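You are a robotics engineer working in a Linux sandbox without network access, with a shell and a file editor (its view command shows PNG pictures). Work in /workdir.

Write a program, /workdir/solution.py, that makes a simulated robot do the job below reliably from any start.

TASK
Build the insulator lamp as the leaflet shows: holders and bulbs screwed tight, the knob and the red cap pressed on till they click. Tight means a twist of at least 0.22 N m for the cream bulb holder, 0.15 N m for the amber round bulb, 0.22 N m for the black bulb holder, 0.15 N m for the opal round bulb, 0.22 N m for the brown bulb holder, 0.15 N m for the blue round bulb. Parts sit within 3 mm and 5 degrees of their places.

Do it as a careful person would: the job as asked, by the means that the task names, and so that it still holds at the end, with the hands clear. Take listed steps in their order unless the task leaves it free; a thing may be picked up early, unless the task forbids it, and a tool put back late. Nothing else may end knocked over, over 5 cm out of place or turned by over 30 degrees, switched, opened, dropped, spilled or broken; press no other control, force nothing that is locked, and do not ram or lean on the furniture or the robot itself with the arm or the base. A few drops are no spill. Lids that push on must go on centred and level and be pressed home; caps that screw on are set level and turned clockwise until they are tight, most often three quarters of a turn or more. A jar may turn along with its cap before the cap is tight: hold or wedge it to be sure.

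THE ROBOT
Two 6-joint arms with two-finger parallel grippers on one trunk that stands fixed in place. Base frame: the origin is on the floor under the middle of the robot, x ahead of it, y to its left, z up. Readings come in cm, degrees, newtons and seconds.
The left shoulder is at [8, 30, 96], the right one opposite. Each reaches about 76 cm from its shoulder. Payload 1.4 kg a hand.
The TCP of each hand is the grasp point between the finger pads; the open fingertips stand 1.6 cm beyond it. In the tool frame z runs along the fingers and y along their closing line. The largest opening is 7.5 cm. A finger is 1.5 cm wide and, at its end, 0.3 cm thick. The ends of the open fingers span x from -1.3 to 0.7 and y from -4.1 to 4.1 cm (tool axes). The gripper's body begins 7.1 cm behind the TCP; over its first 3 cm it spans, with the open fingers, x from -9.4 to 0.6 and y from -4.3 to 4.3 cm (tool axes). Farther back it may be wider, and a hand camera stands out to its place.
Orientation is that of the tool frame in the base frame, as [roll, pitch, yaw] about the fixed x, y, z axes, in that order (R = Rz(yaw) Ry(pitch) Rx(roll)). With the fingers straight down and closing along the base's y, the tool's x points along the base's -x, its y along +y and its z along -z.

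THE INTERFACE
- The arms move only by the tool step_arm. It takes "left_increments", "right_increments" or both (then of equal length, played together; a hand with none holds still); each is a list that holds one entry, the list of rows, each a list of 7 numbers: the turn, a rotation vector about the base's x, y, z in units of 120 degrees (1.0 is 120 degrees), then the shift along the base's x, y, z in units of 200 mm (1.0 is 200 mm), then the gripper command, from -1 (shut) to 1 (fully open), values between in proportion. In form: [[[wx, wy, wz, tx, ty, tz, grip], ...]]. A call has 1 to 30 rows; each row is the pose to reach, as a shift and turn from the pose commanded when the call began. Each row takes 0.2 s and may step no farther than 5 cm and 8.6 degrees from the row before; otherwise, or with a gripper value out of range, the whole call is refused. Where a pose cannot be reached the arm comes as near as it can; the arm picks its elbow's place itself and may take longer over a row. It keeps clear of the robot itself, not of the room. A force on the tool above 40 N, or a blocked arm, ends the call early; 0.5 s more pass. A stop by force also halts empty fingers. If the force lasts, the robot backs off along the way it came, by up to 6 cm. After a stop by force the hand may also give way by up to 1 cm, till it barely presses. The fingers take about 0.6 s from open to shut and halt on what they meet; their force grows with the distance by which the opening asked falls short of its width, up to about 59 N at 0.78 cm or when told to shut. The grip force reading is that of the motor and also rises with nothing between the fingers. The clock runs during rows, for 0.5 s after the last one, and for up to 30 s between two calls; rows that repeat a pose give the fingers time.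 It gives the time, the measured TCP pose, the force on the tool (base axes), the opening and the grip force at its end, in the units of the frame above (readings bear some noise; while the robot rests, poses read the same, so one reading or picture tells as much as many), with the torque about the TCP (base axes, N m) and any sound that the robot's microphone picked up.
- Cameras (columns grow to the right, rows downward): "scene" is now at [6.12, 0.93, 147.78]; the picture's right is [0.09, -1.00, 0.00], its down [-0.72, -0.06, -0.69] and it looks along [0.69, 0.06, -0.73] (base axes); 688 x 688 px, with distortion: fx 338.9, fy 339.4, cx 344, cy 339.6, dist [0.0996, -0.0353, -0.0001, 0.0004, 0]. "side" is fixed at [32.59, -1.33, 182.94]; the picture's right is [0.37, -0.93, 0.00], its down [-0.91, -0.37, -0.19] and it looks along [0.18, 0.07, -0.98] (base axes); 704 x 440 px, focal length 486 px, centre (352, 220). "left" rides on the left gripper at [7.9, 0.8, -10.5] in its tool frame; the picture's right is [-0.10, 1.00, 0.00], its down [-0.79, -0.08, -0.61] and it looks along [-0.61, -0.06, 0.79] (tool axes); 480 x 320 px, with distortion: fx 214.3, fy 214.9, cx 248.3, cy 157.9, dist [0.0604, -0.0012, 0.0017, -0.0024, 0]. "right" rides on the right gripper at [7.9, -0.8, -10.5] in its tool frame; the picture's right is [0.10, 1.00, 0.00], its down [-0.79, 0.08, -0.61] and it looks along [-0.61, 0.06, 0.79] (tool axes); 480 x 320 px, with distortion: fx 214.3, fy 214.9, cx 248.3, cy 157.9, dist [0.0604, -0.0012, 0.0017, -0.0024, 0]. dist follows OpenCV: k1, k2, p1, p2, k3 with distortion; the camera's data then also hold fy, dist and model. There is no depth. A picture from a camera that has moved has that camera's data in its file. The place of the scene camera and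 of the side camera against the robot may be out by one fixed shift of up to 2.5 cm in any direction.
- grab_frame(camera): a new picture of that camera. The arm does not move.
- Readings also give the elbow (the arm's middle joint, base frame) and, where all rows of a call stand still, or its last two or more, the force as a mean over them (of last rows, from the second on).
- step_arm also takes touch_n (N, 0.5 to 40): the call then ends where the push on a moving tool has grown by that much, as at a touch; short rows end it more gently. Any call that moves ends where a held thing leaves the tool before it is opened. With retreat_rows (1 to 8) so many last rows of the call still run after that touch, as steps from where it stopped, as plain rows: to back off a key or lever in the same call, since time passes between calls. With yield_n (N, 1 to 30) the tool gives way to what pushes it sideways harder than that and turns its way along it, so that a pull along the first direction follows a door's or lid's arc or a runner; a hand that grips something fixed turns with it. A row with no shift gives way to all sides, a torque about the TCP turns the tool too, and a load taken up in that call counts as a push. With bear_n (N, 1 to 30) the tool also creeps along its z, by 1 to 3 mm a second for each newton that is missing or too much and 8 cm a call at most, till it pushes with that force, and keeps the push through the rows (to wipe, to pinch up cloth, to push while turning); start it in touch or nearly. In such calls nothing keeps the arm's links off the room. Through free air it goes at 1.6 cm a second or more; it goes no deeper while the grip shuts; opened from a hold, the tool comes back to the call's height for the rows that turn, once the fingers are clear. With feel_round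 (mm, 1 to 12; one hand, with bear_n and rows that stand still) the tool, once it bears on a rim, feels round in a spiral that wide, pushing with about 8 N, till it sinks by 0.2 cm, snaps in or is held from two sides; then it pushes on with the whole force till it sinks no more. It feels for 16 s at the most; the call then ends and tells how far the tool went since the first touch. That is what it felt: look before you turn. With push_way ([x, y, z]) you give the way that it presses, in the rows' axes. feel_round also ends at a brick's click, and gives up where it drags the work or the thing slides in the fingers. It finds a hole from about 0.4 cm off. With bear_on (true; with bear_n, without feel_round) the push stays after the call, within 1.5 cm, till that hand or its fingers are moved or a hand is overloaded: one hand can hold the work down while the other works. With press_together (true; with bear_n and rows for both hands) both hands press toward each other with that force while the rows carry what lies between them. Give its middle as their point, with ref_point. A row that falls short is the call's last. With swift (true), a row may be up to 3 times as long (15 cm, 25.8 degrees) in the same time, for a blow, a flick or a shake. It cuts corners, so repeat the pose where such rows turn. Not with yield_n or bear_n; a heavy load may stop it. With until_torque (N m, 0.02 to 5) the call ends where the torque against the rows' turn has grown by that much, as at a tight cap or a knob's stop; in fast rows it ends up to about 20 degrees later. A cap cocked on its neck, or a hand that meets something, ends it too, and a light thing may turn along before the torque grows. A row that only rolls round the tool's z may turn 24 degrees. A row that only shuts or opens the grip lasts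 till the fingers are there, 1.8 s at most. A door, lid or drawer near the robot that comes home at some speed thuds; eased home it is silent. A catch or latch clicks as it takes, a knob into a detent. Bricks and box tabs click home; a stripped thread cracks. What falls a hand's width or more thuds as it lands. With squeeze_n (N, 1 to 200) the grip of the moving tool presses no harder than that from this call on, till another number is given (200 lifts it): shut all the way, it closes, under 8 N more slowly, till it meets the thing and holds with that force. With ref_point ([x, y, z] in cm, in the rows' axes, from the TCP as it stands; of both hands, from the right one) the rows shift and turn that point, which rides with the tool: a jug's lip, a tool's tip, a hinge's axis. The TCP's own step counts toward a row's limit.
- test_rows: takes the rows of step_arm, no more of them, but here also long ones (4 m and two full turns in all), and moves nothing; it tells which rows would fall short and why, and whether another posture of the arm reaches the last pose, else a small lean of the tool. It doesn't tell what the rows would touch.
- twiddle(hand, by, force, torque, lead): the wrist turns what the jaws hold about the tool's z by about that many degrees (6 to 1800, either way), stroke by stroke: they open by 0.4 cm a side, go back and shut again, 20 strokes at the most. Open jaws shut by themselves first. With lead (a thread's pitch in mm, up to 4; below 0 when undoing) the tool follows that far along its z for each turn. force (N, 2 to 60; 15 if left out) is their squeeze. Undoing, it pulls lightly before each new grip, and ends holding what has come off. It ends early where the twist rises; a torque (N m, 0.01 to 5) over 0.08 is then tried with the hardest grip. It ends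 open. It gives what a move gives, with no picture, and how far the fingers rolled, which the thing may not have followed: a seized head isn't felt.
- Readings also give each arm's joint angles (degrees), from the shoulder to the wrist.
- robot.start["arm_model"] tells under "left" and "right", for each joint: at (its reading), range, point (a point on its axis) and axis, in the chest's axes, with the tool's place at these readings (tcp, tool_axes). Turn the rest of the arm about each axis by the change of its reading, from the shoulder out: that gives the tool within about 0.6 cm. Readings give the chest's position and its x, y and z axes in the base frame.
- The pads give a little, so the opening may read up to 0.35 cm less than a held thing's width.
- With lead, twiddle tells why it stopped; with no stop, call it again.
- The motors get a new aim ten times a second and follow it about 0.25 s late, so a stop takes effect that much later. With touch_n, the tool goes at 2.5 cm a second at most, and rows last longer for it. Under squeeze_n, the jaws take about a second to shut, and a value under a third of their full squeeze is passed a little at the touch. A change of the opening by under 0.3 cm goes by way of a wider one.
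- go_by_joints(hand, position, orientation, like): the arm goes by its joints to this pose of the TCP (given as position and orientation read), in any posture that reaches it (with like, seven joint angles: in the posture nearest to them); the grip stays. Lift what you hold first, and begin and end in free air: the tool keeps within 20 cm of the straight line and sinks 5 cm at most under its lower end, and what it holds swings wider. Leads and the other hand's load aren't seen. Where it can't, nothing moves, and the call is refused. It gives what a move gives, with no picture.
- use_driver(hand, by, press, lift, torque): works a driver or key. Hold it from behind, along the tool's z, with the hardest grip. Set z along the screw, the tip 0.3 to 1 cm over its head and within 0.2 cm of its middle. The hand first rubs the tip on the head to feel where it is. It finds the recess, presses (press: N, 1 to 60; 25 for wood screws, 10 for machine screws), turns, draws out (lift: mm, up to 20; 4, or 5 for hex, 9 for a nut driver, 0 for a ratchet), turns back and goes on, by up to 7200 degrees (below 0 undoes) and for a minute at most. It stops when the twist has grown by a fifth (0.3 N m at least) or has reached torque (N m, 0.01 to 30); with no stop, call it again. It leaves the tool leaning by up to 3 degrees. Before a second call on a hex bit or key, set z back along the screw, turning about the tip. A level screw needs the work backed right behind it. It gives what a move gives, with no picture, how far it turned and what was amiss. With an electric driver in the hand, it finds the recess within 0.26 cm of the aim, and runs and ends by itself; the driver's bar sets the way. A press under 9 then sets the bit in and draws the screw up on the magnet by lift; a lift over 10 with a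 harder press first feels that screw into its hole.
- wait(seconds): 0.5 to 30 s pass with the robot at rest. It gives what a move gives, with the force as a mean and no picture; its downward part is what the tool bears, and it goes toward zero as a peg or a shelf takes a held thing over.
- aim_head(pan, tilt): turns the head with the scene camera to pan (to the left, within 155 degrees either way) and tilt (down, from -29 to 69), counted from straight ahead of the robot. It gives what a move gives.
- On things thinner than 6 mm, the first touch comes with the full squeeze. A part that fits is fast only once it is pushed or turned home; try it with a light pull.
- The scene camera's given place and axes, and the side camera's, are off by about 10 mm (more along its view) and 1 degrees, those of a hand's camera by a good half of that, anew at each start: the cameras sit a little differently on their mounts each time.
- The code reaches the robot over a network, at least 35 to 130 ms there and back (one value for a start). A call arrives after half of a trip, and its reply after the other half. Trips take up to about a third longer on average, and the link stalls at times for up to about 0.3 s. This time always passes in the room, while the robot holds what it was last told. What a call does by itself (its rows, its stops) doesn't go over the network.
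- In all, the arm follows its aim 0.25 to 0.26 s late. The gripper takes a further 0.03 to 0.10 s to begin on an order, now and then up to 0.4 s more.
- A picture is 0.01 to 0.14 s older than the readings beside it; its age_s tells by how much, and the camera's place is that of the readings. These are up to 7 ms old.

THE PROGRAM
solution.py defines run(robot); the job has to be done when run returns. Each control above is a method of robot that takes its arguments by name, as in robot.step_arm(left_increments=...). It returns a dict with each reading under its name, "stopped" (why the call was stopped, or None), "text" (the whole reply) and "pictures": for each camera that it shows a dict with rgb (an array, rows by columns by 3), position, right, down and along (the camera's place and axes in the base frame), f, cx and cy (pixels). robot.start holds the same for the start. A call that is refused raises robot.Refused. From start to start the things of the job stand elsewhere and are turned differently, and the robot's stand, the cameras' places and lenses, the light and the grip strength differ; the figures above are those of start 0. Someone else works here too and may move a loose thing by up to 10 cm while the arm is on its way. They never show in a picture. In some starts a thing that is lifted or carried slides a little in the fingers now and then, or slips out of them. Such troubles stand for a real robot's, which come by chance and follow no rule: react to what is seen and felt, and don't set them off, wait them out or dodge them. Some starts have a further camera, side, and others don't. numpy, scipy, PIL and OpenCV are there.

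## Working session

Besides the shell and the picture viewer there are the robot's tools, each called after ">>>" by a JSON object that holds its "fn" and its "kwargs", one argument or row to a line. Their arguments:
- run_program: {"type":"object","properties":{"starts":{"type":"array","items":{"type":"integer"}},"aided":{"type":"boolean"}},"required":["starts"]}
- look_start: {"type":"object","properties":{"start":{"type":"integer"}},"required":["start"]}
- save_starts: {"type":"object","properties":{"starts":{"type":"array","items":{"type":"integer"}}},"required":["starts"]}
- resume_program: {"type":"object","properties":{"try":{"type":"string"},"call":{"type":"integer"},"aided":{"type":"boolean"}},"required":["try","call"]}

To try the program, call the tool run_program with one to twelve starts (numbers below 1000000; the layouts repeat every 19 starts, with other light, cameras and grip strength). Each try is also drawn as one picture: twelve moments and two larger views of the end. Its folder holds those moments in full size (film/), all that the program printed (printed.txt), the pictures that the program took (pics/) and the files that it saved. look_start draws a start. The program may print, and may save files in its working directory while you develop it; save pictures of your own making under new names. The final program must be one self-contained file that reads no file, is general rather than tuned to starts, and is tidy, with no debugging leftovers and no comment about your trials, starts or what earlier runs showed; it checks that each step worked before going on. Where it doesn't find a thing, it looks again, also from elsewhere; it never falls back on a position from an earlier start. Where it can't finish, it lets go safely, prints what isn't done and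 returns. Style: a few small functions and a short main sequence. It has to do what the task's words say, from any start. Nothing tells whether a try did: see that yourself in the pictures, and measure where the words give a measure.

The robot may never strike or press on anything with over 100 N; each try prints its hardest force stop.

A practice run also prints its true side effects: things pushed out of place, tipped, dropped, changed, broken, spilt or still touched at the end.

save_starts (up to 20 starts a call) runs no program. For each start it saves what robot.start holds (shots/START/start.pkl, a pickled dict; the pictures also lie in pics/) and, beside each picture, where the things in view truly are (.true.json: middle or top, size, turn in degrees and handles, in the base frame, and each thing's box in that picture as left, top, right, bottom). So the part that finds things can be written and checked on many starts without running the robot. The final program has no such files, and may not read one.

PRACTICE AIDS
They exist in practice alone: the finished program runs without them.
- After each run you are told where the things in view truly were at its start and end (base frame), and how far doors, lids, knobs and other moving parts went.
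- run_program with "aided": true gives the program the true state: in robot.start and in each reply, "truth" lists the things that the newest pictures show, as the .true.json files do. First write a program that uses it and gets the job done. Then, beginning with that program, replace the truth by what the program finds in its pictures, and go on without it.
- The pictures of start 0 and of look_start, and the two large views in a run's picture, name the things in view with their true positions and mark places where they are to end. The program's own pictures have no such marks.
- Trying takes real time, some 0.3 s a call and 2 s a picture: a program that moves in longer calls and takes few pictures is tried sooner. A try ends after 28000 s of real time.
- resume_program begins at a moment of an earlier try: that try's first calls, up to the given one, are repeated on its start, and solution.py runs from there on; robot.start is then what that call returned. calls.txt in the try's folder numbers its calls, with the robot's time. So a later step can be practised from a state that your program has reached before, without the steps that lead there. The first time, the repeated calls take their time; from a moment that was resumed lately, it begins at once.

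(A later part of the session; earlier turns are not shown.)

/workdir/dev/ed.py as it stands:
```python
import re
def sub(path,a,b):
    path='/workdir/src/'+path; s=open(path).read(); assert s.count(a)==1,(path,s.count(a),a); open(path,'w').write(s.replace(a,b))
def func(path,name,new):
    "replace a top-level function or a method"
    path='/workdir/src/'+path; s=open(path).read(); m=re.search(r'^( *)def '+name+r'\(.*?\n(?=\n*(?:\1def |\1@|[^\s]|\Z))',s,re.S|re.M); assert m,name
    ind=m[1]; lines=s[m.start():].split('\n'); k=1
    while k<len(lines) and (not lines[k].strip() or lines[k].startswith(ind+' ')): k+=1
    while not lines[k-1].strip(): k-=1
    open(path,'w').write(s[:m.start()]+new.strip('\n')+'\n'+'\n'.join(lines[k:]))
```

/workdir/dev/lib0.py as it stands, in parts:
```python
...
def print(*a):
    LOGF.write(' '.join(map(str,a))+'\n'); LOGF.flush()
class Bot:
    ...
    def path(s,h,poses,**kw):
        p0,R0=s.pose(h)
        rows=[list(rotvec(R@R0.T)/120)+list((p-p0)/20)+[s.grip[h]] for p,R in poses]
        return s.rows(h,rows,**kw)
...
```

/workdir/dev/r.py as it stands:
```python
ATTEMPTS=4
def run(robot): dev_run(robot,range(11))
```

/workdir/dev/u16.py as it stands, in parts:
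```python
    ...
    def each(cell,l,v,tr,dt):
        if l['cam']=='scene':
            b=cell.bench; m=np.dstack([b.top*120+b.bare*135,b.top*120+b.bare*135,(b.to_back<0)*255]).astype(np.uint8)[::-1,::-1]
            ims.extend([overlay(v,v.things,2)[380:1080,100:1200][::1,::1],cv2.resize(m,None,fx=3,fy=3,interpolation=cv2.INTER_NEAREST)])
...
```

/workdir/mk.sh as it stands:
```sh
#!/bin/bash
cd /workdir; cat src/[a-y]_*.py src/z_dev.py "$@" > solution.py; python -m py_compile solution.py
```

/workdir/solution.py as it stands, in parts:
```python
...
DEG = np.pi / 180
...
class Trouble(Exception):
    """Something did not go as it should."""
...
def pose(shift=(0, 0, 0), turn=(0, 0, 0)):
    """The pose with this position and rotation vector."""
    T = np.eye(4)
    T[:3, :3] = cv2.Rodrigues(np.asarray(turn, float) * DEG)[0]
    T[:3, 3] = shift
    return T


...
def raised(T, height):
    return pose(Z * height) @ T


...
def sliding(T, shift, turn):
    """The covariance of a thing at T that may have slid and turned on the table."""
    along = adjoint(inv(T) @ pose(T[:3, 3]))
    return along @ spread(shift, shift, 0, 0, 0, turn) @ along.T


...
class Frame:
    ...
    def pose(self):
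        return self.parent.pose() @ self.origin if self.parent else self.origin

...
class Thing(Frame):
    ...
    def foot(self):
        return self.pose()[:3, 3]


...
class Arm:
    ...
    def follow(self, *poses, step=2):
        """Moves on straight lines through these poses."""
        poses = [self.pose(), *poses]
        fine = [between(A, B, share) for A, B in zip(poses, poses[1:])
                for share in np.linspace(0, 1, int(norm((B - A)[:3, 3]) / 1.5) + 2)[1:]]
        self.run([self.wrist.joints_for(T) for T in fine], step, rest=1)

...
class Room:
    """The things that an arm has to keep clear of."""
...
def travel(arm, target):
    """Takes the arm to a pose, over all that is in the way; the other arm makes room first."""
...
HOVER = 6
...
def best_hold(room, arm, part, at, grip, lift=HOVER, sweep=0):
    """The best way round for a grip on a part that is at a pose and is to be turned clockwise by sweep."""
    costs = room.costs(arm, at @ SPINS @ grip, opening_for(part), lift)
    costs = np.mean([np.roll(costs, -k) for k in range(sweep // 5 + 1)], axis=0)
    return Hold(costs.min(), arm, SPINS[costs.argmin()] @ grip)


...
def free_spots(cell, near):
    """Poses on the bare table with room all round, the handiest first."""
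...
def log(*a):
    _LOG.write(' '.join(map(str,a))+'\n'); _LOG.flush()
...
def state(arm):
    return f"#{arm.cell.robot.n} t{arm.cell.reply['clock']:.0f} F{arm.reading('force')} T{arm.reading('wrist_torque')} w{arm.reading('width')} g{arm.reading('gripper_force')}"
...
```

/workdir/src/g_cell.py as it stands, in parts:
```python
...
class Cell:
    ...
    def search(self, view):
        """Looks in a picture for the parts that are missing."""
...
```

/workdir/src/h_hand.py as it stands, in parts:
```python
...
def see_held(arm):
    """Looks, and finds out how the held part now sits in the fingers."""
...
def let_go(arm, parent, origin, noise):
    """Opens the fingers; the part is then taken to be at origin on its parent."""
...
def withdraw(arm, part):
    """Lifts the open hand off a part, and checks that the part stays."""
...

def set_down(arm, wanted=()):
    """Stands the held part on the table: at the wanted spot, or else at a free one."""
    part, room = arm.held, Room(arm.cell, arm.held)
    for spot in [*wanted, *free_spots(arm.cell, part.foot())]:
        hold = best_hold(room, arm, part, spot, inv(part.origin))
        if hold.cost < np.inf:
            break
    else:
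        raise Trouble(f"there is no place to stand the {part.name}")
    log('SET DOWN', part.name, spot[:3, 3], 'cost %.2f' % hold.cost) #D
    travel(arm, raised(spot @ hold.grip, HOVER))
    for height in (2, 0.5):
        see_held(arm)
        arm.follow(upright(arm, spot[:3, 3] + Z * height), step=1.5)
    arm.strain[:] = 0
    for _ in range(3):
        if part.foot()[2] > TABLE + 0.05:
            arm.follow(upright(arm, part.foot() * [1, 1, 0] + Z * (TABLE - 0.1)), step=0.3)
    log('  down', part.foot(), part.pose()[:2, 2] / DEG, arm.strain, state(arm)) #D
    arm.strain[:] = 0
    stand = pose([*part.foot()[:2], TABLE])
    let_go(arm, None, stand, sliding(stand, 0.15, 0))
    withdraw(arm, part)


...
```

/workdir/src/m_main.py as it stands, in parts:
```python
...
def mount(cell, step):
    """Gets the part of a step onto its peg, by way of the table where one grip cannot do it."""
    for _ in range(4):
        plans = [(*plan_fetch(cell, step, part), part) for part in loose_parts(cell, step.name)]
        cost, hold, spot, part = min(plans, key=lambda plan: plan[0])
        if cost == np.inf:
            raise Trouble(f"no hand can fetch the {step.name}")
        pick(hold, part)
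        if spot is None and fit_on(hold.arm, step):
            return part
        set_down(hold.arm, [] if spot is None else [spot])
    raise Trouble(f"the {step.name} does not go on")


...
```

```bash
cd /workdir && python - <<'E'
import sys; sys.path.insert(0,'/workdir/dev')
from ed import *
func('h_hand.py','set_down','''
def set_down(arm, wanted=None):
    """Puts the held part on the table: at the wanted spot, or else at a free one, leaning a little if it must."""
    part, room = arm.held, Room(arm.cell, arm.held)
    spots = free_spots(arm.cell, part.foot()) + ([] if wanted is None else [wanted])
    for lean in (0, 7, -7, 15, -15):
        grip = pose(Z * part.shape.radius * np.sin(abs(lean) * DEG), Y * lean) @ inv(part.origin)
        holds = [(best_hold(room, arm, part, spot, grip), spot) for spot in spots]
        hold, spot = min(holds, key=lambda each: each[0].cost + 5 * (each[1] is not wanted))
        if hold.cost < np.inf:
            break
    else:
        raise Trouble(f"there is no place to put the {part.name}")
    log('SET DOWN', part.name, spot[:3, 3], 'cost %.2f' % hold.cost, lean, spot is wanted) #D
    place = spot @ hold.grip @ part.origin
    travel(arm, raised(spot @ hold.grip, HOVER))
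    for height in (2, 0.5):
        see_held(arm)
        arm.follow(raised(place, height) @ inv(part.origin), step=1.5)
    for _ in range(3):
        above = part.foot()[2] - place[2, 3]
        if above > 0.05:
            arm.strain[:] = 0
            arm.follow(raised(arm.pose(), -above - 0.1), step=0.3)
    log('  down', part.foot(), part.pose()[:2, 2] / DEG, arm.strain, state(arm)) #D
    arm.strain[:] = 0
    stand = pose((part.foot() - place[:3, 3]) * [1, 1, 0]) @ spot
    let_go(arm, None, stand, sliding(stand, 0.15, 2))
    withdraw(arm, part)
''')
sub('m_main.py','set_down(hold.arm, [] if spot is None else [spot])','set_down(hold.arm, spot)')
E
./mk.sh dev/r.py && timeout 300 python dev/fake.py 24 | tail -5; tail -2 /tmp/fk/dbg.txt | cut -c1-200; grep -E "TROUBLE|SET" /tmp/fk/dbg.txt; cp solution.py runs/sol014.py
(setsid nohup bash -c 'for i in $(seq 1 40); do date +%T; free -m | sed -n 2p; ps -eo pcpu,rss,cmd --sort=-rss | head -4 | cut -c1-100; uptime; sleep 60; done' > /tmp/mon.txt 2>&1 &)
```

```text
real 36.93139362335205
CHECKPOINT end call 288 clock 327.5999999999999
END 334.89999999999986 real 37
```

>>> {"fn": "run_program", "kwargs": {
  "starts": [29,30,31,32,33,34,35,36,37,38],
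  "aided": true
}}

```text
start 29: the program ran to its end; ended at 625 s after 415 calls; force stops 0; side effects: none; picture: runs/014_start29/film.png
truly, at the start (base frame, cm): oak lamp base middle [41.0, 18.0, 81.5], turned -87.0 degrees; brass cup middle [21.6, 27.2, 74.6], turned -46.0 degrees; brown insulator middle [51.6, 49.1, 75.8], turned -103.0 degrees; brass cup middle [24.7, 16.9, 74.6], turned 62.0 degrees; white insulator middle [46.1, 42.1, 75.8], turned 84.0 degrees; steel collar middle [31.0, 38.0, 74.7], turned 58.0 degrees; green insulator middle [54.5, 16.0, 75.8], turned 74.0 degrees; brass cup middle [25.2, 51.5, 74.6], turned 41.0 degrees; copper sleeve middle [31.2, 7.2, 75.4], turned 177.0 degrees; white insulator middle [42.4, 51.3, 75.8], turned 170.0 degrees; cream bulb holder middle [23.5, -15.1, 76.5], turned 33.0 degrees; amber round bulb middle [63.6, -11.3, 77.8], turned -33.0 degrees; black bulb holder middle [33.0, -4.6, 76.5], turned 41.0 degrees; opal round bulb middle [38.2, -22.7, 77.8], turned -93.0 degrees; brown bulb holder middle [26.4, -22.1, 76.5], turned -176.0 degrees; blue round bulb middle [54.1, -3.5, 77.8], turned -79.0 degrees
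truly, at the end (base frame, cm): oak lamp base middle [41.0, 18.0, 81.5], turned -87.0 degrees; brass cup middle [43.0, 7.9, 78.8], turned -131.0 degrees; brown insulator middle [41.9, 28.3, 81.2], turned -128.0 degrees; brass cup middle [42.4, 18.1, 78.8], turned 18.0 degrees; white insulator middle [43.0, 7.8, 84.0], turned 39.0 degrees; steel collar middle [42.4, 18.1, 83.7], turned 8.0 degrees; green insulator middle [42.4, 18.1, 86.2], turned 116.0 degrees; brass cup middle [41.7, 28.2, 78.8], turned -11.0 degrees; copper sleeve middle [43.0, 7.9, 80.8], turned 163.0 degrees; white insulator middle [42.4, 18.0, 81.2], turned 119.0 degrees; cream bulb holder middle [23.5, -15.1, 76.5], turned 33.0 degrees; amber round bulb middle [63.6, -11.3, 77.8], turned -33.0 degrees; black bulb holder middle [33.0, -4.6, 76.5], turned 41.0 degrees; opal round bulb middle [38.2, -22.7, 77.8], turned -93.0 degrees; brown bulb holder middle [26.4, -22.1, 76.5], turned -176.0 degrees; blue round bulb middle [54.1, -3.5, 77.8], turned -79.0 degrees
brass cup: the brass cup slipped out of the fingers

start 30: the program ran to its end; ended at 673 s after 454 calls; force stops 0; side effects: none; picture: runs/014_start30/film.png
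truly, at the start (base frame, cm): oak lamp base middle [53.0, 10.0, 81.5], turned -90.0 degrees; brass cup middle [64.5, 39.6, 74.6], turned -101.0 degrees; brown insulator middle [41.9, 18.2, 75.8], turned -59.0 degrees; brass cup middle [49.1, 33.5, 74.6], turned 158.0 degrees; white insulator middle [41.7, 29.7, 75.8], turned -5.0 degrees; steel collar middle [51.5, 46.8, 74.7], turned 55.0 degrees; green insulator middle [65.2, 26.7, 75.8], turned 157.0 degrees; brass cup middle [30.1, 3.0, 74.6], turned -20.0 degrees; copper sleeve middle [62.4, 16.9, 75.4], turned 3.0 degrees; white insulator middle [67.3, 47.6, 75.8], turned 50.0 degrees; cream bulb holder middle [35.1, -29.4, 76.5], turned -81.0 degrees; amber round bulb middle [65.3, -15.7, 77.8], turned 125.0 degrees; black bulb holder middle [38.0, -22.2, 76.5], turned 47.0 degrees; opal round bulb middle [70.6, -25.9, 77.8], turned -79.0 degrees; brown bulb holder middle [60.0, -37.6, 76.5], turned -126.0 degrees; blue round bulb middle [41.7, -14.6, 77.8], turned 149.0 degrees
truly, at the end (base frame, cm): oak lamp base middle [53.0, 10.0, 81.5], turned -90.0 degrees; brass cup middle [54.4, 10.0, 78.8], turned -142.0 degrees; brown insulator middle [54.5, 20.2, 81.2], turned -51.0 degrees; brass cup middle [54.4, 20.2, 78.8], turned 146.0 degrees; white insulator middle [54.5, 10.0, 81.2], turned -26.0 degrees; steel collar middle [54.5, 10.0, 83.7], turned 10.0 degrees; green insulator middle [54.5, 10.0, 86.2], turned 136.0 degrees; brass cup middle [54.4, -0.1, 78.8], turned 8.0 degrees; copper sleeve middle [54.5, -0.2, 80.8], turned -36.0 degrees; white insulator middle [54.5, -0.2, 84.0], turned 5.0 degrees; cream bulb holder middle [35.1, -29.4, 76.5], turned -81.0 degrees; amber round bulb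 middle [65.3, -15.7, 77.8], turned 125.0 degrees; black bulb holder middle [38.0, -22.2, 76.5], turned 47.0 degrees; opal round bulb middle [70.6, -25.9, 77.8], turned -79.0 degrees; brown bulb holder middle [60.0, -37.6, 76.5], turned -126.0 degrees; blue round bulb middle [41.7, -14.6, 77.8], turned 149.0 degrees

start 31: the program ran to its end; ended at 1364 s after 934 calls; force stops 0; side effects: none; picture: runs/014_start31/film.png
truly, at the start (base frame, cm): oak lamp base middle [53.4, 4.8, 81.5], turned -91.0 degrees; brass cup middle [41.3, 19.4, 74.6], turned -83.0 degrees; brown insulator middle [44.7, 30.7, 75.8], turned -1.0 degrees; brass cup middle [50.5, 39.5, 74.6], turned 122.0 degrees; white insulator middle [62.2, 42.4, 75.8], turned -74.0 degrees; steel collar middle [63.5, 2.1, 74.7], turned 17.0 degrees; green insulator middle [35.3, 43.2, 75.8], turned -47.0 degrees; brass cup middle [53.6, 27.2, 74.6], turned -100.0 degrees; copper sleeve middle [34.3, 1.9, 75.4], turned 152.0 degrees; white insulator middle [60.4, 33.6, 75.8], turned 171.0 degrees; cream bulb holder middle [34.1, -16.4, 76.5], turned -153.0 degrees; amber round bulb middle [45.7, -19.9, 77.8], turned -11.0 degrees; black bulb holder middle [38.6, -26.7, 76.5], turned 88.0 degrees; opal round bulb middle [33.2, -35.3, 77.8], turned -179.0 degrees; brown bulb holder middle [41.1, -0.9, 76.5], turned 171.0 degrees; blue round bulb middle [66.9, -12.9, 77.8], turned -82.0 degrees
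truly, at the end (base frame, cm): oak lamp base middle [53.4, 4.8, 81.5], turned -91.0 degrees; brass cup middle [54.9, 4.8, 78.8], turned -103.0 degrees; brown insulator middle [55.1, 15.0, 81.2], turned -16.0 degrees; brass cup middle [55.0, 14.9, 78.8], turned 100.0 degrees; white insulator middle [54.9, 4.8, 81.2], turned -87.0 degrees; steel collar middle [63.5, 2.1, 74.7], turned 17.0 degrees; green insulator middle [35.3, 43.2, 75.8], turned -47.0 degrees; brass cup middle [54.7, -5.4, 78.8], turned -140.0 degrees; copper sleeve middle [54.6, -5.4, 80.8], turned 130.0 degrees; white insulator middle [60.4, 33.6, 75.8], turned 171.0 degrees; cream bulb holder middle [34.1, -16.4, 76.5], turned -153.0 degrees; amber round bulb middle [45.7, -19.9, 77.8], turned -11.0 degrees; black bulb holder middle [38.6, -26.7, 76.5], turned 88.0 degrees; opal round bulb middle [33.2, -35.3, 77.8], turned -179.0 degrees; brown bulb holder middle [41.1, -0.9, 76.5], turned 171.0 degrees; blue round bulb middle [66.9, -12.9, 77.8], turned -82.0 degrees
black knob: the black knob does not go on
black knob: the black knob does not go on
white insulator: the white insulator or a neighbour is not where it was
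steel collar: no hand can fetch the steel collar
steel collar: no hand can fetch the steel collar
steel collar: no hand can fetch the steel collar
steel collar: no hand can fetch the steel collar
FAILED 8

start 32: the program ran to its end; ended at 842 s after 574 calls; force stops 0; side effects: none; picture: runs/014_start32/film.png
truly, at the start (base frame, cm): oak lamp base middle [58.0, 5.0, 81.5], turned -90.0 degrees; brass cup middle [58.1, 25.0, 74.6], turned -78.0 degrees; brown insulator middle [42.7, 27.6, 75.8], turned -116.0 degrees; brass cup middle [53.9, 42.9, 74.6], turned -115.0 degrees; white insulator middle [51.0, 29.2, 75.8], turned -98.0 degrees; steel collar middle [42.6, 3.9, 74.7], turned 1.0 degrees; green insulator middle [42.7, 18.2, 75.8], turned 143.0 degrees; brass cup middle [38.3, 35.3, 74.6], turned 166.0 degrees; copper sleeve middle [40.3, -5.7, 75.4], turned -138.0 degrees; white insulator middle [58.4, 32.4, 75.8], turned 115.0 degrees; cream bulb holder middle [43.5, -11.6, 76.5], turned -168.0 degrees; amber round bulb middle [46.6, -31.8, 77.8], turned -50.0 degrees; black bulb holder middle [72.6, -0.8, 76.5], turned -137.0 degrees; opal round bulb middle [73.8, -17.1, 77.8], turned 81.0 degrees; brown bulb holder middle [39.0, -36.4, 76.5], turned 38.0 degrees; blue round bulb middle [48.3, -23.2, 77.8], turned 5.0 degrees
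truly, at the end (base frame, cm): oak lamp base middle [58.0, 5.0, 81.5], turned -90.0 degrees; brass cup middle [59.4, -5.3, 78.8], turned -16.0 degrees; brown insulator middle [59.5, 15.2, 81.2], turned -125.0 degrees; brass cup middle [59.3, 15.2, 78.8], turned -154.0 degrees; white insulator middle [59.4, -5.2, 84.0], turned -133.0 degrees; steel collar middle [59.5, 5.0, 83.7], turned 11.0 degrees; green insulator middle [59.5, 4.9, 86.2], turned 136.0 degrees; brass cup middle [59.4, 4.9, 78.8], turned 157.0 degrees; copper sleeve middle [59.4, -5.3, 80.8], turned -141.0 degrees; white insulator middle [59.5, 5.0, 81.2], turned 86.0 degrees; cream bulb holder middle [43.5, -11.6, 76.5], turned -168.0 degrees; amber round bulb middle [46.6, -31.8, 77.8], turned -50.0 degrees; black bulb holder middle [72.6, -0.8, 76.5], turned -137.0 degrees; opal round bulb middle [73.8, -17.1, 77.8], turned 81.0 degrees; brown bulb holder middle [39.0, -36.4, 76.5], turned 38.0 degrees; blue round bulb middle [48.3, -23.2, 77.8], turned 5.0 degrees
brass cup: the base is not where it was
white insulator: the base is not where it was

start 33: the program ran to its end; ended at 688 s after 459 calls; force stops 0; side effects: il knob is still touched; picture: runs/014_start33/film.png
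truly, at the start (base frame, cm): oak lamp base middle [55.1, -5.8, 81.5], turned -91.0 degrees; brass cup middle [64.7, 28.5, 74.6], turned 156.0 degrees; brown insulator middle [34.7, 35.1, 75.8], turned 59.0 degrees; brass cup middle [36.8, 11.7, 74.6], turned 90.0 degrees; white insulator middle [55.0, 23.5, 75.8], turned 29.0 degrees; steel collar middle [36.6, -5.8, 74.7], turned 22.0 degrees; green insulator middle [38.5, 4.1, 75.8], turned -99.0 degrees; brass cup middle [43.6, -27.6, 74.6], turned -83.0 degrees; copper sleeve middle [44.4, 20.4, 75.4], turned -119.0 degrees; white insulator middle [61.0, 16.4, 75.8], turned -2.0 degrees; cream bulb holder middle [61.3, -50.7, 76.5], turned -25.0 degrees; amber round bulb middle [43.1, -44.3, 77.8], turned -18.0 degrees; black bulb holder middle [69.7, -34.8, 76.5], turned -78.0 degrees; opal round bulb middle [35.7, -47.0, 77.8], turned 18.0 degrees; brown bulb holder middle [38.7, -14.6, 76.5], turned -28.0 degrees; blue round bulb middle [52.7, -52.7, 77.8], turned 45.0 degrees
truly, at the end (base frame, cm): oak lamp base middle [55.1, -5.8, 81.5], turned -91.0 degrees; brass cup middle [64.7, 28.5, 74.6], turned 156.0 degrees; brown insulator middle [34.7, 35.1, 75.8], turned 59.0 degrees; white insulator middle [55.0, 23.5, 75.8], turned 29.0 degrees; steel collar middle [36.6, -5.8, 74.7], turned 22.0 degrees; green insulator middle [38.5, 4.1, 75.8], turned -99.0 degrees; brass cup middle [43.6, -27.6, 74.6], turned -83.0 degrees; white insulator middle [61.0, 16.4, 75.8], turned -2.0 degrees; cream bulb holder middle [61.3, -50.7, 76.5], turned -25.0 degrees; amber round bulb middle [43.1, -44.3, 77.8], turned -18.0 degrees; black bulb holder middle [69.7, -34.8, 76.5], turned -78.0 degrees; opal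 round bulb middle [35.7, -47.0, 77.8], turned 18.0 degrees; brown bulb holder middle [38.7, -14.6, 76.5], turned -28.0 degrees; blue round bulb middle [52.7, -52.7, 77.8], turned 45.0 degrees; black dimmer knob middle [48.6, -9.1, 89.7], turned 148.0 degrees; red pilot cap middle [51.4, -0.5, 79.2], turned 71.0 degrees
black knob: the black knob slipped out of the fingers
black knob: the black knob is not between the fingers
black knob: the black knob or a neighbour is not where it was
black knob: the base is not where it was
FAILED 1
CRASH

start 34: the program ran to its end; ended at 476 s after 285 calls; force stops 0; side effects: none; picture: runs/014_start34/film.png
truly, at the start (base frame, cm): oak lamp base middle [56.7, 0.4, 81.5], turned -80.0 degrees; brass cup middle [34.4, 20.0, 74.6], turned 75.0 degrees; brown insulator middle [50.7, 25.8, 75.8], turned -124.0 degrees; brass cup middle [35.1, 39.4, 74.6], turned 159.0 degrees; white insulator middle [60.2, 27.2, 75.8], turned -170.0 degrees; steel collar middle [34.2, -9.1, 74.7], turned 102.0 degrees; green insulator middle [37.7, 10.5, 75.8], turned -164.0 degrees; brass cup middle [43.5, 23.9, 74.6], turned 4.0 degrees; copper sleeve middle [41.6, -5.7, 75.4], turned 74.0 degrees; white insulator middle [46.8, 39.6, 75.8], turned 176.0 degrees; cream bulb holder middle [41.6, -11.2, 76.5], turned -117.0 degrees; amber round bulb middle [44.0, -40.0, 77.8], turned 59.0 degrees; black bulb holder middle [38.4, -25.8, 76.5], turned -159.0 degrees; opal round bulb middle [70.5, -23.9, 77.8], turned 126.0 degrees; brown bulb holder middle [40.7, -18.2, 76.5], turned 140.0 degrees; blue round bulb middle [32.1, -1.4, 77.8], turned 46.0 degrees
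truly, at the end (base frame, cm): oak lamp base middle [56.7, 0.4, 81.5], turned -80.0 degrees; brass cup middle [58.1, 0.6, 78.8], turned 157.0 degrees; brown insulator middle [50.7, 25.8, 75.8], turned -124.0 degrees; brass cup middle [56.3, 10.6, 78.8], turned 119.0 degrees; white insulator middle [60.2, 27.2, 75.8], turned -170.0 degrees; steel collar middle [34.2, -9.1, 74.7], turned 102.0 degrees; green insulator middle [37.7, 10.5, 75.8], turned -164.0 degrees; brass cup middle [43.5, 23.9, 74.6], turned 4.0 degrees; copper sleeve middle [41.6, -5.7, 75.4], turned 74.0 degrees; white insulator middle [46.8, 39.6, 75.8], turned 176.0 degrees; cream bulb holder middle [41.6, -11.2, 76.5], turned -117.0 degrees; amber round bulb middle [44.0, -40.0, 77.8], turned 59.0 degrees; black bulb holder middle [38.4, -25.8, 76.5], turned -159.0 degrees; opal round bulb middle [70.5, -23.9, 77.8], turned 126.0 degrees; brown bulb holder middle [40.7, -18.2, 76.5], turned 140.0 degrees; blue round bulb middle [32.1, -1.4, 77.8], turned 46.0 degrees
brass cup: the brass cup or a neighbour is not where it was
brass cup: the brass cup or a neighbour is not where it was
brass cup: the brass cup or a neighbour is not where it was
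brass cup: the brass cup or a neighbour is not where it was
brass cup: the brass cup or a neighbour is not where it was
FAILED 4

start 35: the program ran to its end; ended at 1564 s after 1134 calls; force stops 0; side effects: none; picture: runs/014_start35/film.png
truly, at the start (base frame, cm): oak lamp base middle [52.8, -1.0, 81.5], turned -87.0 degrees; brass cup middle [46.2, 27.7, 74.6], turned 178.0 degrees; brown insulator middle [37.5, 11.0, 75.8], turned -30.0 degrees; brass cup middle [33.4, 33.6, 74.6], turned -26.0 degrees; white insulator middle [43.7, 20.9, 75.8], turned 107.0 degrees; steel collar middle [35.1, 24.9, 74.7], turned 62.0 degrees; green insulator middle [68.3, 33.1, 75.8], turned 86.0 degrees; brass cup middle [54.5, 29.5, 74.6], turned 0.0 degrees; copper sleeve middle [40.0, -2.4, 75.4], turned -104.0 degrees; white insulator middle [61.1, 21.9, 75.8], turned -133.0 degrees; cream bulb holder middle [45.1, -28.6, 76.5], turned -2.0 degrees; amber round bulb middle [65.7, -47.5, 77.8], turned -7.0 degrees; black bulb holder middle [35.2, -35.4, 76.5], turned -134.0 degrees; opal round bulb middle [33.4, -18.1, 77.8], turned -15.0 degrees; brown bulb holder middle [41.2, -18.8, 76.5], turned 133.0 degrees; blue round bulb middle [42.1, -43.4, 77.8], turned -134.0 degrees
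truly, at the end (base frame, cm): oak lamp base middle [52.8, -1.0, 81.5], turned -87.0 degrees; brass cup middle [54.2, -0.9, 78.8], turned -158.0 degrees; brown insulator middle [53.7, 9.3, 81.2], turned -23.0 degrees; brass cup middle [54.8, -11.1, 78.8], turned -126.0 degrees; white insulator middle [54.3, -1.0, 81.2], turned 89.0 degrees; steel collar middle [54.3, -0.9, 83.7], turned 30.0 degrees; green insulator middle [54.3, -1.0, 86.2], turned 51.0 degrees; brass cup middle [53.7, 9.3, 78.8], turned -26.0 degrees; copper sleeve middle [54.8, -11.1, 80.8], turned -122.0 degrees; white insulator middle [54.9, -11.1, 84.0], turned -160.0 degrees; cream bulb holder middle [45.1, -28.6, 76.5], turned -2.0 degrees; amber round bulb middle [65.7, -47.5, 77.8], turned -7.0 degrees; black bulb holder middle [35.2, -35.4, 76.5], turned -134.0 degrees; opal round bulb middle [33.4, -18.1, 77.8], turned -15.0 degrees; brown bulb holder middle [41.2, -18.8, 76.5], turned 133.0 degrees; blue round bulb middle [42.1, -43.4, 77.8], turned -134.0 degrees
black knob: the black knob does not go on
black knob: the black knob does not go on

start 36: the program ran to its end; ended at 521 s after 363 calls; force stops 0; side effects: none; picture: runs/014_start36/film.png
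truly, at the start (base frame, cm): oak lamp base middle [51.3, 12.7, 81.5], turned -88.0 degrees; brass cup middle [37.5, 28.6, 74.6], turned 172.0 degrees; brown insulator middle [37.7, 43.2, 75.8], turned 106.0 degrees; brass cup middle [28.8, 33.0, 74.6], turned 94.0 degrees; white insulator middle [47.0, 33.3, 75.8], turned -25.0 degrees; steel collar middle [31.2, -15.6, 74.7], turned 165.0 degrees; green insulator middle [40.3, 15.1, 75.8], turned -137.0 degrees; brass cup middle [31.5, 21.0, 74.6], turned 37.0 degrees; copper sleeve middle [33.0, 10.1, 75.4], turned 125.0 degrees; white insulator middle [52.4, 45.2, 75.8], turned -91.0 degrees; cream bulb holder middle [38.1, -24.3, 76.5], turned -103.0 degrees; amber round bulb middle [29.5, -25.7, 77.8], turned -175.0 degrees; black bulb holder middle [45.3, -38.8, 76.5], turned 179.0 degrees; opal round bulb middle [50.8, -26.6, 77.8], turned 135.0 degrees; brown bulb holder middle [23.9, -5.2, 76.5], turned 97.0 degrees; blue round bulb middle [58.2, -11.6, 77.8], turned 108.0 degrees
truly, at the end (base frame, cm): oak lamp base middle [51.3, 12.7, 81.5], turned -88.0 degrees; brass cup middle [52.4, 22.9, 78.8], turned 163.0 degrees; brown insulator middle [52.5, 23.0, 81.2], turned 73.0 degrees; brass cup middle [52.9, 2.5, 78.8], turned 132.0 degrees; white insulator middle [53.0, 2.5, 84.0], turned -45.0 degrees; steel collar middle [52.6, 12.8, 83.7], turned -162.0 degrees; green insulator middle [52.7, 12.8, 86.2], turned -133.0 degrees; brass cup middle [52.7, 12.8, 78.8], turned 25.0 degrees; copper sleeve middle [53.0, 2.6, 80.8], turned 140.0 degrees; white insulator middle [52.7, 12.7, 81.2], turned -126.0 degrees; cream bulb holder middle [38.1, -24.3, 76.5], turned -103.0 degrees; amber round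 bulb middle [29.5, -25.7, 77.8], turned -175.0 degrees; black bulb holder middle [45.3, -38.8, 76.5], turned 179.0 degrees; opal round bulb middle [50.8, -26.6, 77.8], turned 135.0 degrees; brown bulb holder middle [23.9, -5.2, 76.5], turned 97.0 degrees; blue round bulb middle [58.2, -11.6, 77.8], turned 108.0 degrees

start 37: the program ran to its end; ended at 556 s after 364 calls; force stops 0; side effects: none; picture: runs/014_start37/film.png
truly, at the start (base frame, cm): oak lamp base middle [51.1, 8.4, 81.5], turned 90.0 degrees; brass cup middle [29.6, 24.3, 74.6], turned 11.0 degrees; brown insulator middle [38.7, 26.7, 75.8], turned -146.0 degrees; brass cup middle [56.2, 29.2, 74.6], turned 163.0 degrees; white insulator middle [33.1, 40.3, 75.8], turned 91.0 degrees; steel collar middle [29.5, 17.7, 74.7], turned 40.0 degrees; green insulator middle [40.4, 18.9, 75.8], turned 23.0 degrees; brass cup middle [57.1, 38.5, 74.6], turned 171.0 degrees; copper sleeve middle [26.4, -8.7, 75.4], turned -55.0 degrees; white insulator middle [47.4, 39.8, 75.8], turned 119.0 degrees; cream bulb holder middle [38.3, -0.9, 76.5], turned 159.0 degrees; amber round bulb middle [58.1, -21.0, 77.8], turned 61.0 degrees; black bulb holder middle [33.4, -22.7, 76.5], turned -128.0 degrees; opal round bulb middle [59.1, -39.9, 77.8], turned -142.0 degrees; brown bulb holder middle [29.4, -14.5, 76.5], turned -109.0 degrees; blue round bulb middle [33.2, -29.5, 77.8], turned -179.0 degrees
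truly, at the end (base frame, cm): oak lamp base middle [51.1, 8.4, 81.5], turned 90.0 degrees; brass cup middle [49.6, 8.4, 78.8], turned -48.0 degrees; brown insulator middle [49.7, -1.9, 81.2], turned -177.0 degrees; brass cup middle [49.7, 18.5, 78.8], turned 165.0 degrees; white insulator middle [49.6, 18.6, 84.0], turned 36.0 degrees; steel collar middle [49.7, 8.3, 83.7], turned 18.0 degrees; green insulator middle [49.6, 8.3, 86.2], turned 32.0 degrees; brass cup middle [49.7, -1.9, 78.8], turned 123.0 degrees; copper sleeve middle [49.8, 18.6, 80.8], turned 5.0 degrees; white insulator middle [49.7, 8.3, 81.2], turned 79.0 degrees; cream bulb holder middle [38.3, -0.9, 76.5], turned 159.0 degrees; amber round bulb middle [58.1, -21.0, 77.8], turned 61.0 degrees; black bulb holder middle [33.4, -22.7, 76.5], turned -128.0 degrees; opal round bulb middle [59.1, -39.9, 77.8], turned -142.0 degrees; brown bulb holder middle [29.4, -14.5, 76.5], turned -109.0 degrees; blue round bulb middle [33.2, -29.5, 77.8], turned -179.0 degrees
black knob: the black knob is not between the fingers

start 38: the program ran to its end; ended at 637 s after 458 calls; force stops 0; side effects: none; picture: runs/014_start38/film.png
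truly, at the start (base frame, cm): oak lamp base middle [63.0, 10.0, 81.5], turned -90.0 degrees; brass cup middle [51.0, 30.6, 74.6], turned -140.0 degrees; brown insulator middle [67.3, 35.2, 75.8], turned 162.0 degrees; brass cup middle [69.5, 43.8, 74.6], turned -47.0 degrees; white insulator middle [49.6, 38.3, 75.8], turned -20.0 degrees; steel collar middle [58.7, 31.6, 74.7], turned -174.0 degrees; green insulator middle [44.6, 18.4, 75.8], turned 46.0 degrees; brass cup middle [52.2, 8.2, 74.6], turned 177.0 degrees; copper sleeve middle [43.1, -0.6, 75.4], turned 101.0 degrees; white insulator middle [59.0, 40.6, 75.8], turned -106.0 degrees; cream bulb holder middle [42.8, -25.1, 76.5], turned 86.0 degrees; amber round bulb middle [55.9, -28.5, 77.8], turned -86.0 degrees; black bulb holder middle [43.1, 4.6, 76.5], turned 96.0 degrees; opal round bulb middle [50.8, 0.9, 77.8], turned -87.0 degrees; brown bulb holder middle [51.2, -18.1, 76.5], turned -125.0 degrees; blue round bulb middle [75.2, -10.2, 77.8], turned -70.0 degrees
truly, at the end (base frame, cm): oak lamp base middle [63.0, 10.0, 81.5], turned -90.0 degrees; brass cup middle [64.4, 20.3, 78.8], turned -168.0 degrees; brown insulator middle [64.4, 20.2, 81.2], turned -170.0 degrees; brass cup middle [64.4, 10.0, 78.8], turned -67.0 degrees; white insulator middle [64.3, 10.1, 81.2], turned -53.0 degrees; steel collar middle [64.4, 10.1, 83.7], turned 166.0 degrees; green insulator middle [64.4, 10.0, 86.2], turned 45.0 degrees; brass cup middle [64.4, -0.2, 78.8], turned -141.0 degrees; copper sleeve middle [64.4, -0.2, 80.8], turned 61.0 degrees; white insulator middle [64.3, -0.2, 84.0], turned -145.0 degrees; cream bulb holder middle [42.8, -25.1, 76.5], turned 86.0 degrees; amber round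 bulb middle [55.9, -28.5, 77.8], turned -86.0 degrees; black bulb holder middle [43.1, 4.6, 76.5], turned 96.0 degrees; opal round bulb middle [50.8, 0.9, 77.8], turned -87.0 degrees; brown bulb holder middle [51.2, -18.1, 76.5], turned -125.0 degrees; blue round bulb middle [75.2, -10.2, 77.8], turned -70.0 degrees
brown insulator: the brown insulator or a neighbour is not where it was
brown insulator: the base is not where it was
```

```bash
cd /workdir; sed -n '60,80p' /tmp/mon.txt; grep -h "^END" runs/014_*/dbg.txt | tr '\n' ' '; cat > dev/ins.py <<'E'
import sys,re,glob,numpy as np,collections
R=[]
for f in sorted(glob.glob(f'/workdir/runs/{sys.argv[1]}_*/dbg.txt')):
    cur=None
    for l in open(f):
        if l.startswith('FIT'):
            m=re.match(r"FIT Step\(name='(.*?)'.*?\) (\S+) (\S+) (\S+) cost \S+ tilt (\S+)",l); cur=dict(f=f[-10:-8],name=m[1],par=(m[2],m[3],m[4]),tilt=int(m[5]),s=[],ok=False,slid=False,off=0); R.append(cur)
        elif cur is not None:
            if l.startswith('  offset'): cur['off']=np.linalg.norm(np.array(l.split('[')[1].split(']')[0].split(),float))>.1
            if l.startswith('    sink'): m=re.match(r'\s+sink (\S+) \[(.*?)\] r (\S+)',l); cur['s'].append((float(m[3]),*map(float,m[2].split())))
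            if l.startswith('  look'): cur['ok']=True; cur=None
            elif l.startswith('  SLID') and cur['s']: cur['slid']=True
            elif l.startswith(('SET','PICK','TROUBLE')): cur=None
R=[r for r in R if r['s']]
for r in R: r['rmax']=max(s[0] for s in r['s'])
def tab(key):
    D=collections.defaultdict(list)
    for r in R: D[key(r)].append(r)
    for k in sorted(D): 
        v=D[k]; print(k,len(v),'ok by radius',[sum(r['ok'] and abs(r['rmax']-x)<.01 for r in v) for x in (0,.2,.4,.6,.8)],'fail',sum(not r['ok'] for r in v),'slid',sum(r['slid'] for r in v))
tab(lambda r:r['name']); print(); R0=R; R=[r for r in R0 if 'knob' not in r['name']]; tab(lambda r:r['par'][:2]); tab(lambda r:r['par'][2]); tab(lambda r:r['off']); print('knob'); R=[r for r in R0 if 'knob' in r['name']]; tab(lambda r:r['par'][:2]); tab(lambda r:r['f'])
if len(sys.argv)>2:
    for r in R0:
        if not r['ok'] and re.search(sys.argv[2],r['f']+r['name']): print(r['f'],r['name'],r['par'],r['tilt'],' '.join('(%.2f %.2f %.2f)'%s[1:] for s in r['s'][:6]))
E
python dev/ins.py 014
```

```text
END 625.2 real 1042 END 672.4 real 1231 END 1361.5 real 2192 END 841.6 real 1457 END 475.6 real 735 END 1564.3 real 2560 END 520.8 real 894 END 555.4 real 895 END 637.2 real 1036 black knob 97 ok by radius [2, 3, 3, 1, 0] fail 88 slid 0
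brass cup 33 ok by radius [11, 9, 1, 4, 1] fail 7 slid 0
brown insulator 9 ok by radius [0, 6, 1, 1, 0] fail 1 slid 0
copper sleeve 8 ok by radius [1, 6, 1, 0, 0] fail 0 slid 0
green insulator 8 ok by radius [2, 4, 1, 0, 0] fail 1 slid 0
red cap 11 ok by radius [4, 5, 1, 0, 0] fail 1 slid 0
steel collar 10 ok by radius [3, 2, 2, 0, 0] fail 3 slid 0
white insulator 20 ok by radius [2, 7, 3, 3, 0] fail 5 slid 1

('0.6', '1') 23 ok by radius [4, 13, 1, 1, 0] fail 4 slid 0
('0.6', '2') 23 ok by radius [5, 11, 2, 4, 0] fail 1 slid 0
('0.8', '0') 36 ok by radius [8, 8, 6, 2, 0] fail 12 slid 1
('0.9', '1') 17 ok by radius [6, 7, 1, 1, 1] fail 1 slid 0
12 55 ok by radius [14, 25, 2, 3, 0] fail 11 slid 0
6 44 ok by radius [9, 14, 8, 5, 1] fail 7 slid 1
False 38 ok by radius [8, 13, 2, 6, 0] fail 9 slid 1
True 61 ok by radius [15, 26, 8, 2, 1] fail 9 slid 0
knob
('0.6', '1') 19 ok by radius [1, 1, 0, 0, 0] fail 17 slid 0
('0.6', '2') 25 ok by radius [0, 1, 1, 0, 0] fail 23 slid 0
('0.8', '0') 20 ok by radius [1, 0, 1, 0, 0] fail 18 slid 0
('0.9', '1') 33 ok by radius [0, 1, 1, 1, 0] fail 30 slid 0
29 1 ok by radius [1, 0, 0, 0, 0] fail 0 slid 0
30 1 ok by radius [0, 1, 0, 0, 0] fail 0 slid 0
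31 29 ok by radius [0, 0, 0, 1, 0] fail 28 slid 0
32 6 ok by radius [0, 0, 1, 0, 0] fail 5 slid 0
33 15 ok by radius [0, 0, 0, 0, 0] fail 15 slid 0
34 3 ok by radius [0, 0, 1, 0, 0] fail 2 slid 0
35 35 ok by radius [0, 1, 0, 0, 0] fail 34 slid 0
36 1 ok by radius [0, 0, 1, 0, 0] fail 0 slid 0
37 2 ok by radius [1, 0, 0, 0, 0] fail 1 slid 0
38 4 ok by radius [0, 1, 0, 0, 0] fail 3 slid 0
```

```bash
cd /workdir && sed -n '8,16p' /tmp/mon.txt; python dev/ins.py 014 knob | tail -88 | awk 'NR%5==1' | cut -c1-190; echo; python dev/ins.py 014 'cup|insul|coll|cap' | tail -18 | cut -c1-190; grep -h -B12 "heard: snap" runs/014_start3[0246]/dbg.txt | grep -E "sink|press|snap" | tail -32 | cut -c1-110
```

```text
31 black knob ('0.9', '1', '6') 29 (0.22 0.12 1.12) (0.29 0.20 1.09) (0.37 0.27 1.08) (0.56 0.41 1.08) (0.65 0.46 1.11) (0.79 0.50 1.09)
31 black knob ('0.9', '1', '6') 31 (0.30 0.33 1.15) (0.39 0.44 1.16) (0.55 0.54 1.16) (0.73 0.65 1.16) (0.68 0.89 0.33)
31 black knob ('0.9', '1', '12') 30 (0.34 0.23 1.17) (0.47 0.20 1.11) (0.44 0.32 1.12) (0.58 0.43 1.12) (0.66 0.52 1.14) (0.75 0.61 1.13)
31 black knob ('0.6', '1', '12') 30 (0.00 -0.03 1.19) (0.15 -0.02 1.13) (0.35 0.18 1.17) (0.38 0.15 1.17) (0.49 0.18 1.12)
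31 black knob ('0.9', '1', '12') 31 (0.23 0.11 1.19) (0.46 0.29 1.16) (0.60 0.39 1.18) (0.76 0.52 1.18) (1.06 0.23 0.17)
31 black knob ('0.9', '1', '12') 30 (0.25 0.12 1.19) (0.30 0.16 1.16) (0.45 0.27 1.10) (0.56 0.37 1.19) (0.70 0.44 1.14) (1.09 0.20 0.28)
32 black knob ('0.6', '2', '12') 31 (0.07 0.15 1.18) (0.23 0.13 1.12) (0.42 0.26 1.12) (0.45 0.29 1.12) (0.50 0.35 1.13)
33 black knob ('0.6', '2', '12') 31 (0.23 -0.11 1.26) (0.27 -0.05 1.18) (0.51 0.08 1.16) (0.65 0.23 1.21) (0.75 0.21 1.19)
33 black knob ('0.6', '2', '12') 31 (0.11 0.16 1.15) (0.37 0.34 1.11) (0.50 0.33 1.12) (0.56 0.43 1.12) (0.74 0.50 1.09)
33 black knob ('0.6', '1', '6') 31 (-0.05 0.05 0.97) (-0.04 0.06 0.88) (-0.19 -0.05 0.73) (-0.10 0.07 -0.06)
35 black knob ('0.9', '1', '12') 29 (0.24 0.13 1.14) (0.43 0.21 1.10) (0.57 0.34 1.13) (0.65 0.35 1.14) (0.73 0.36 1.15)
35 black knob ('0.8', '0', '12') 30 (0.14 0.01 1.15) (0.25 0.07 1.11) (0.43 0.23 1.09) (0.63 0.37 1.11) (0.75 0.36 1.10) (0.99 0.64 0.57)
35 black knob ('0.6', '2', '12') 30 (0.25 0.15 1.20) (0.30 0.20 1.16) (0.37 0.30 1.08) (0.49 0.39 1.09) (0.68 0.43 1.09) (0.83 0.53 1.10)
35 black knob ('0.8', '0', '6') 29 (0.23 0.02 1.16) (0.37 0.12 1.11) (0.53 0.21 1.09) (0.70 0.32 1.12) (0.73 0.32 1.11) (1.07 0.32 0.62)
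35 black knob ('0.9', '1', '6') 31 (0.26 0.31 1.16) (0.36 0.37 1.12) (0.61 0.44 1.13) (0.67 0.60 1.17) (0.77 0.55 1.16)
35 black knob ('0.9', '1', '6') 30 (0.31 0.17 1.12) (0.35 0.14 1.10) (0.39 0.25 1.11) (0.50 0.26 1.06) (0.63 0.38 1.10) (0.80 0.53 1.08)
35 black knob ('0.9', '1', '12') 29 (0.30 0.15 1.10) (0.50 0.31 1.12) (0.64 0.39 1.11) (0.71 0.45 1.11) (1.13 0.33 0.34)
38 black knob ('0.9', '1', '6') 30 (0.21 0.04 1.15) (0.59 -0.08 1.12) (0.68 -0.16 1.12) (0.92 -0.15 1.18) (1.05 -0.18 1.15)

29 brass cup ('0.8', '0', '6') 48 (0.22 0.17 10.94) (0.38 0.22 10.89) (0.42 0.25 10.90) (0.41 0.28 10.92) (0.49 0.34 10.92)
29 brass cup ('0.8', '0', '12') 50 (-0.01 -0.00 10.85) (0.22 0.27 10.84) (0.42 0.48 10.90) (0.48 0.41 10.91) (0.57 0.50 10.88) (0.87 0.42 10.92)
29 brass cup ('0.8', '0', '12') 50 (0.03 0.11 10.88) (0.22 0.29 10.87) (0.32 0.48 10.88) (0.36 0.52 10.89) (0.39 0.68 10.88) (0.50 0.62 10.90)
29 white insulator ('0.8', '0', '6') 30 (0.11 -0.08 4.70) (0.26 -0.19 4.66) (0.44 -0.26 4.60) (0.64 -0.31 4.60) (0.76 -0.37 4.54) (0.31 -0.04 3.55)
30 red cap ('0.8', '0', '6') 38 (0.21 0.18 1.54) (0.16 0.13 1.23) (0.12 0.01 1.00) (0.27 0.23 0.99) (0.37 0.16 1.02) (0.42 0.15 1.01)
30 white insulator ('0.6', '1', '12') 32 (0.23 -0.11 9.73) (0.23 -0.12 9.69) (0.35 -0.08 9.76) (0.52 -0.28 9.75) (0.68 -0.47 9.79)
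30 white insulator ('0.6', '1', '12') 32 (0.25 0.01 9.73) (0.25 0.02 9.72) (0.26 -0.03 9.69) (0.31 -0.05 9.72) (0.48 -0.04 9.71) (0.69 -0.22 9.75)
30 white insulator ('0.8', '0', '12') 32 (0.24 -0.03 9.71) (0.26 0.00 9.73) (0.34 -0.01 9.75) (0.59 -0.02 9.77) (0.81 -0.16 9.80) (0.97 -0.32 9.86)
30 white insulator ('0.8', '0', '12') 45 (0.12 -0.08 5.13) (0.29 -0.22 4.73) (0.32 -0.30 4.63) (0.43 -0.34 4.65) (0.59 -0.51 4.68) (0.66 -0.69 4.72)
30 green insulator ('0.9', '1', '12') 36 (0.13 -0.22 4.61) (0.31 -0.27 4.53) (0.40 -0.35 4.52) (0.57 -0.42 4.54) (0.65 -0.42 4.56) (0.91 -0.61 4.60)
32 brown insulator ('0.8', '0', '12') 31 (0.25 -0.07 4.72) (0.40 -0.14 4.60) (0.61 -0.26 4.61) (0.68 -0.42 4.65) (0.71 -0.43 4.65)
32 steel collar ('0.6', '2', '6') 41 (0.47 -0.34 6.07) (0.62 -0.34 6.11) (0.72 -0.47 6.05) (0.91 -0.64 6.12) (1.15 -0.55 6.06)
32 steel collar ('0.8', '0', '6') 41 (-0.01 -0.19 6.38) (0.14 -0.37 6.07) (0.27 -0.46 6.03) (0.29 -0.45 6.06) (0.34 -0.52 6.08) (0.48 -0.66 6.07)
32 steel collar ('0.6', '1', '12') 41 (0.06 -0.01 6.07) (0.10 -0.02 6.07) (0.46 -0.17 6.06) (0.61 -0.24 6.08) (0.67 -0.27 6.10) (0.78 -0.41 6.06)
34 brass cup ('0.8', '0', '6') 51 (0.16 0.09 10.73) (0.36 0.16 10.75) (0.51 0.31 10.79) (0.57 0.33 10.78) (0.69 0.26 10.75)
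34 brass cup ('0.8', '0', '6') 51 (0.08 -0.03 10.72) (0.19 0.14 10.70) (0.40 0.24 10.74) (0.57 0.38 10.74) (0.54 0.47 10.80) (0.66 0.41 10.79)
34 brass cup ('0.6', '1', '12') 51 (-0.02 -0.21 10.87) (0.18 -0.09 10.73) (0.50 0.13 10.74) (0.56 0.18 10.79) (0.63 0.24 10.77) (0.83 0.23 10.77)
36 brass cup ('0.8', '0', '12') 50 (0.33 0.42 10.69) (0.61 0.46 10.67) (0.67 0.42 10.70) (0.76 0.41 10.73) (0.70 0.35 10.66) (1.07 0.43 10.70)
    sink 0.41 [-0.15 -0.09  0.9 ] r 0.2 [-2.  -2.   5.4] [0.5  0.55]
    sink 0.30 [-0.37 -0.07  0.35] r 0.4 [ 1.7  1.3 -0.5] [0.58 0.81]
   #175 > heard: snap
    sink 0.48 [-0.08 -0.05  0.27] r 0.0 [0.5 2.1 0.9] [ 0.26 -0.05]
    press [-0.1  -0.07  0.09] [ 0.41 -0.07] [-1.17  0.84 -0.25 -0.36 -0.27 -0.92] #47 t90 F[-3.4 -1.9  0.8] T[
    press [-0.18  0.02  0.03] [0.3  0.06] [-2.18  2.06 -0.38 -0.7  -0.7  -2.16] #48 t92 F[-3.2 -2.5  4.8] T[ 0
    press [-0.12 -0.04 -0.04] [ 0.28 -0.07] [-3.36  3.26 -0.23 -1.13 -1.03 -3.38] #49 t93 F[-2.1 -0.5  7.6] T[
   #50 > heard: snap
    sink 0.31 [ 0.44 -0.4   1.13] r 0.4 [-2.8  2.2  3.2] [-0.95  0.86]
    sink 0.30 [ 0.59 -0.44  1.17] r 0.6 [ 0.6 -0.9  3.4] [-1.32  1.02]
    sink 0.30 [ 0.76 -0.57  1.2 ] r 0.8 [ 1.4 -0.4  2.6] [-1.61  1.13]
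    sink 0.97 [-0.2  -0.    1.19] r 0.0 [-0.2  0.2  0.4] [-0.28  0.2 ]
    sink 0.39 [-0.14 -0.07  1.05] r 0.0 [0.1 0.5 0. ] [-0.44  0.32]
    sink 0.30 [-0.11 -0.03  1.01] r 0.2 [ 0.1 -0.4  2.3] [-0.2   0.15]
   #96 > heard: snap
    sink 0.49 [-0.11 -0.18  1.13] r 0.0 [0.4 1.4 2.2] [ 0.24 -0.27]
    sink 0.30 [-0.09 -0.14  1.1 ] r 0.0 [-0.4  1.6  3.2] [ 0.24 -0.26]
    sink 0.30 [-0.09 -0.09  1.01] r 0.2 [-0.5  1.7  5.3] [ 0.17 -0.53]
    sink 0.30 [-0.21  0.06  0.46] r 0.4 [-0.1  0.6  1. ] [ 0.27 -0.91]
   #122 > heard: snap
    sink 0.55 [0.11 0.2  0.8 ] r 0.0 [-0.4 -0.4  1.5] [-0.22  0.12]
    sink 0.20 [0.11 0.13 0.76] r 0.0 [-0.4 -0.5  1.8] [-0.22  0.12]
    sink 0.20 [0.05 0.06 0.14] r 0.2 [-0.4  0.1  1.6] [0.21 0.06]
    press [0.04 0.1  0.09] [0.07 0.08] [ 1.09  1.04 -0.12 -0.6   0.3  -0.89] #50 t88 F[0.6 0.3 4.2] T[ 0.   -0
    press [-0.07 -0.02  0.02] [ 0.11 -0.14] [ 1.62  1.84 -0.23 -0.86  0.57 -1.52] #51 t90 F[-2.2  0.6  5.7] T[
    press [-0.01  0.05  0.02] [ 0.03 -0.2 ] [ 2.14  2.72 -0.24 -1.2   0.74 -2.21] #52 t90 F[1.1 0.1 8.7] T[-0.
   #53 > heard: snap
    sink 0.61 [0.06 0.04 1.13] r 0.0 [-1.1  0.4  1.6] [-0.16  0.15]
    sink 0.33 [0.05 0.04 1.09] r 0.0 [-1.4  1.1  4.8] [-0.25  0.19]
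    sink 0.30 [-0.11 -0.07  0.98] r 0.2 [-0.5  0.8  4.3] [0.06 0.13]
    sink 0.30 [-0.08  0.04  0.26] r 0.4 [-0.1  0.3  1.3] [ 0.29 -0.08]
   #79 > heard: snap
```

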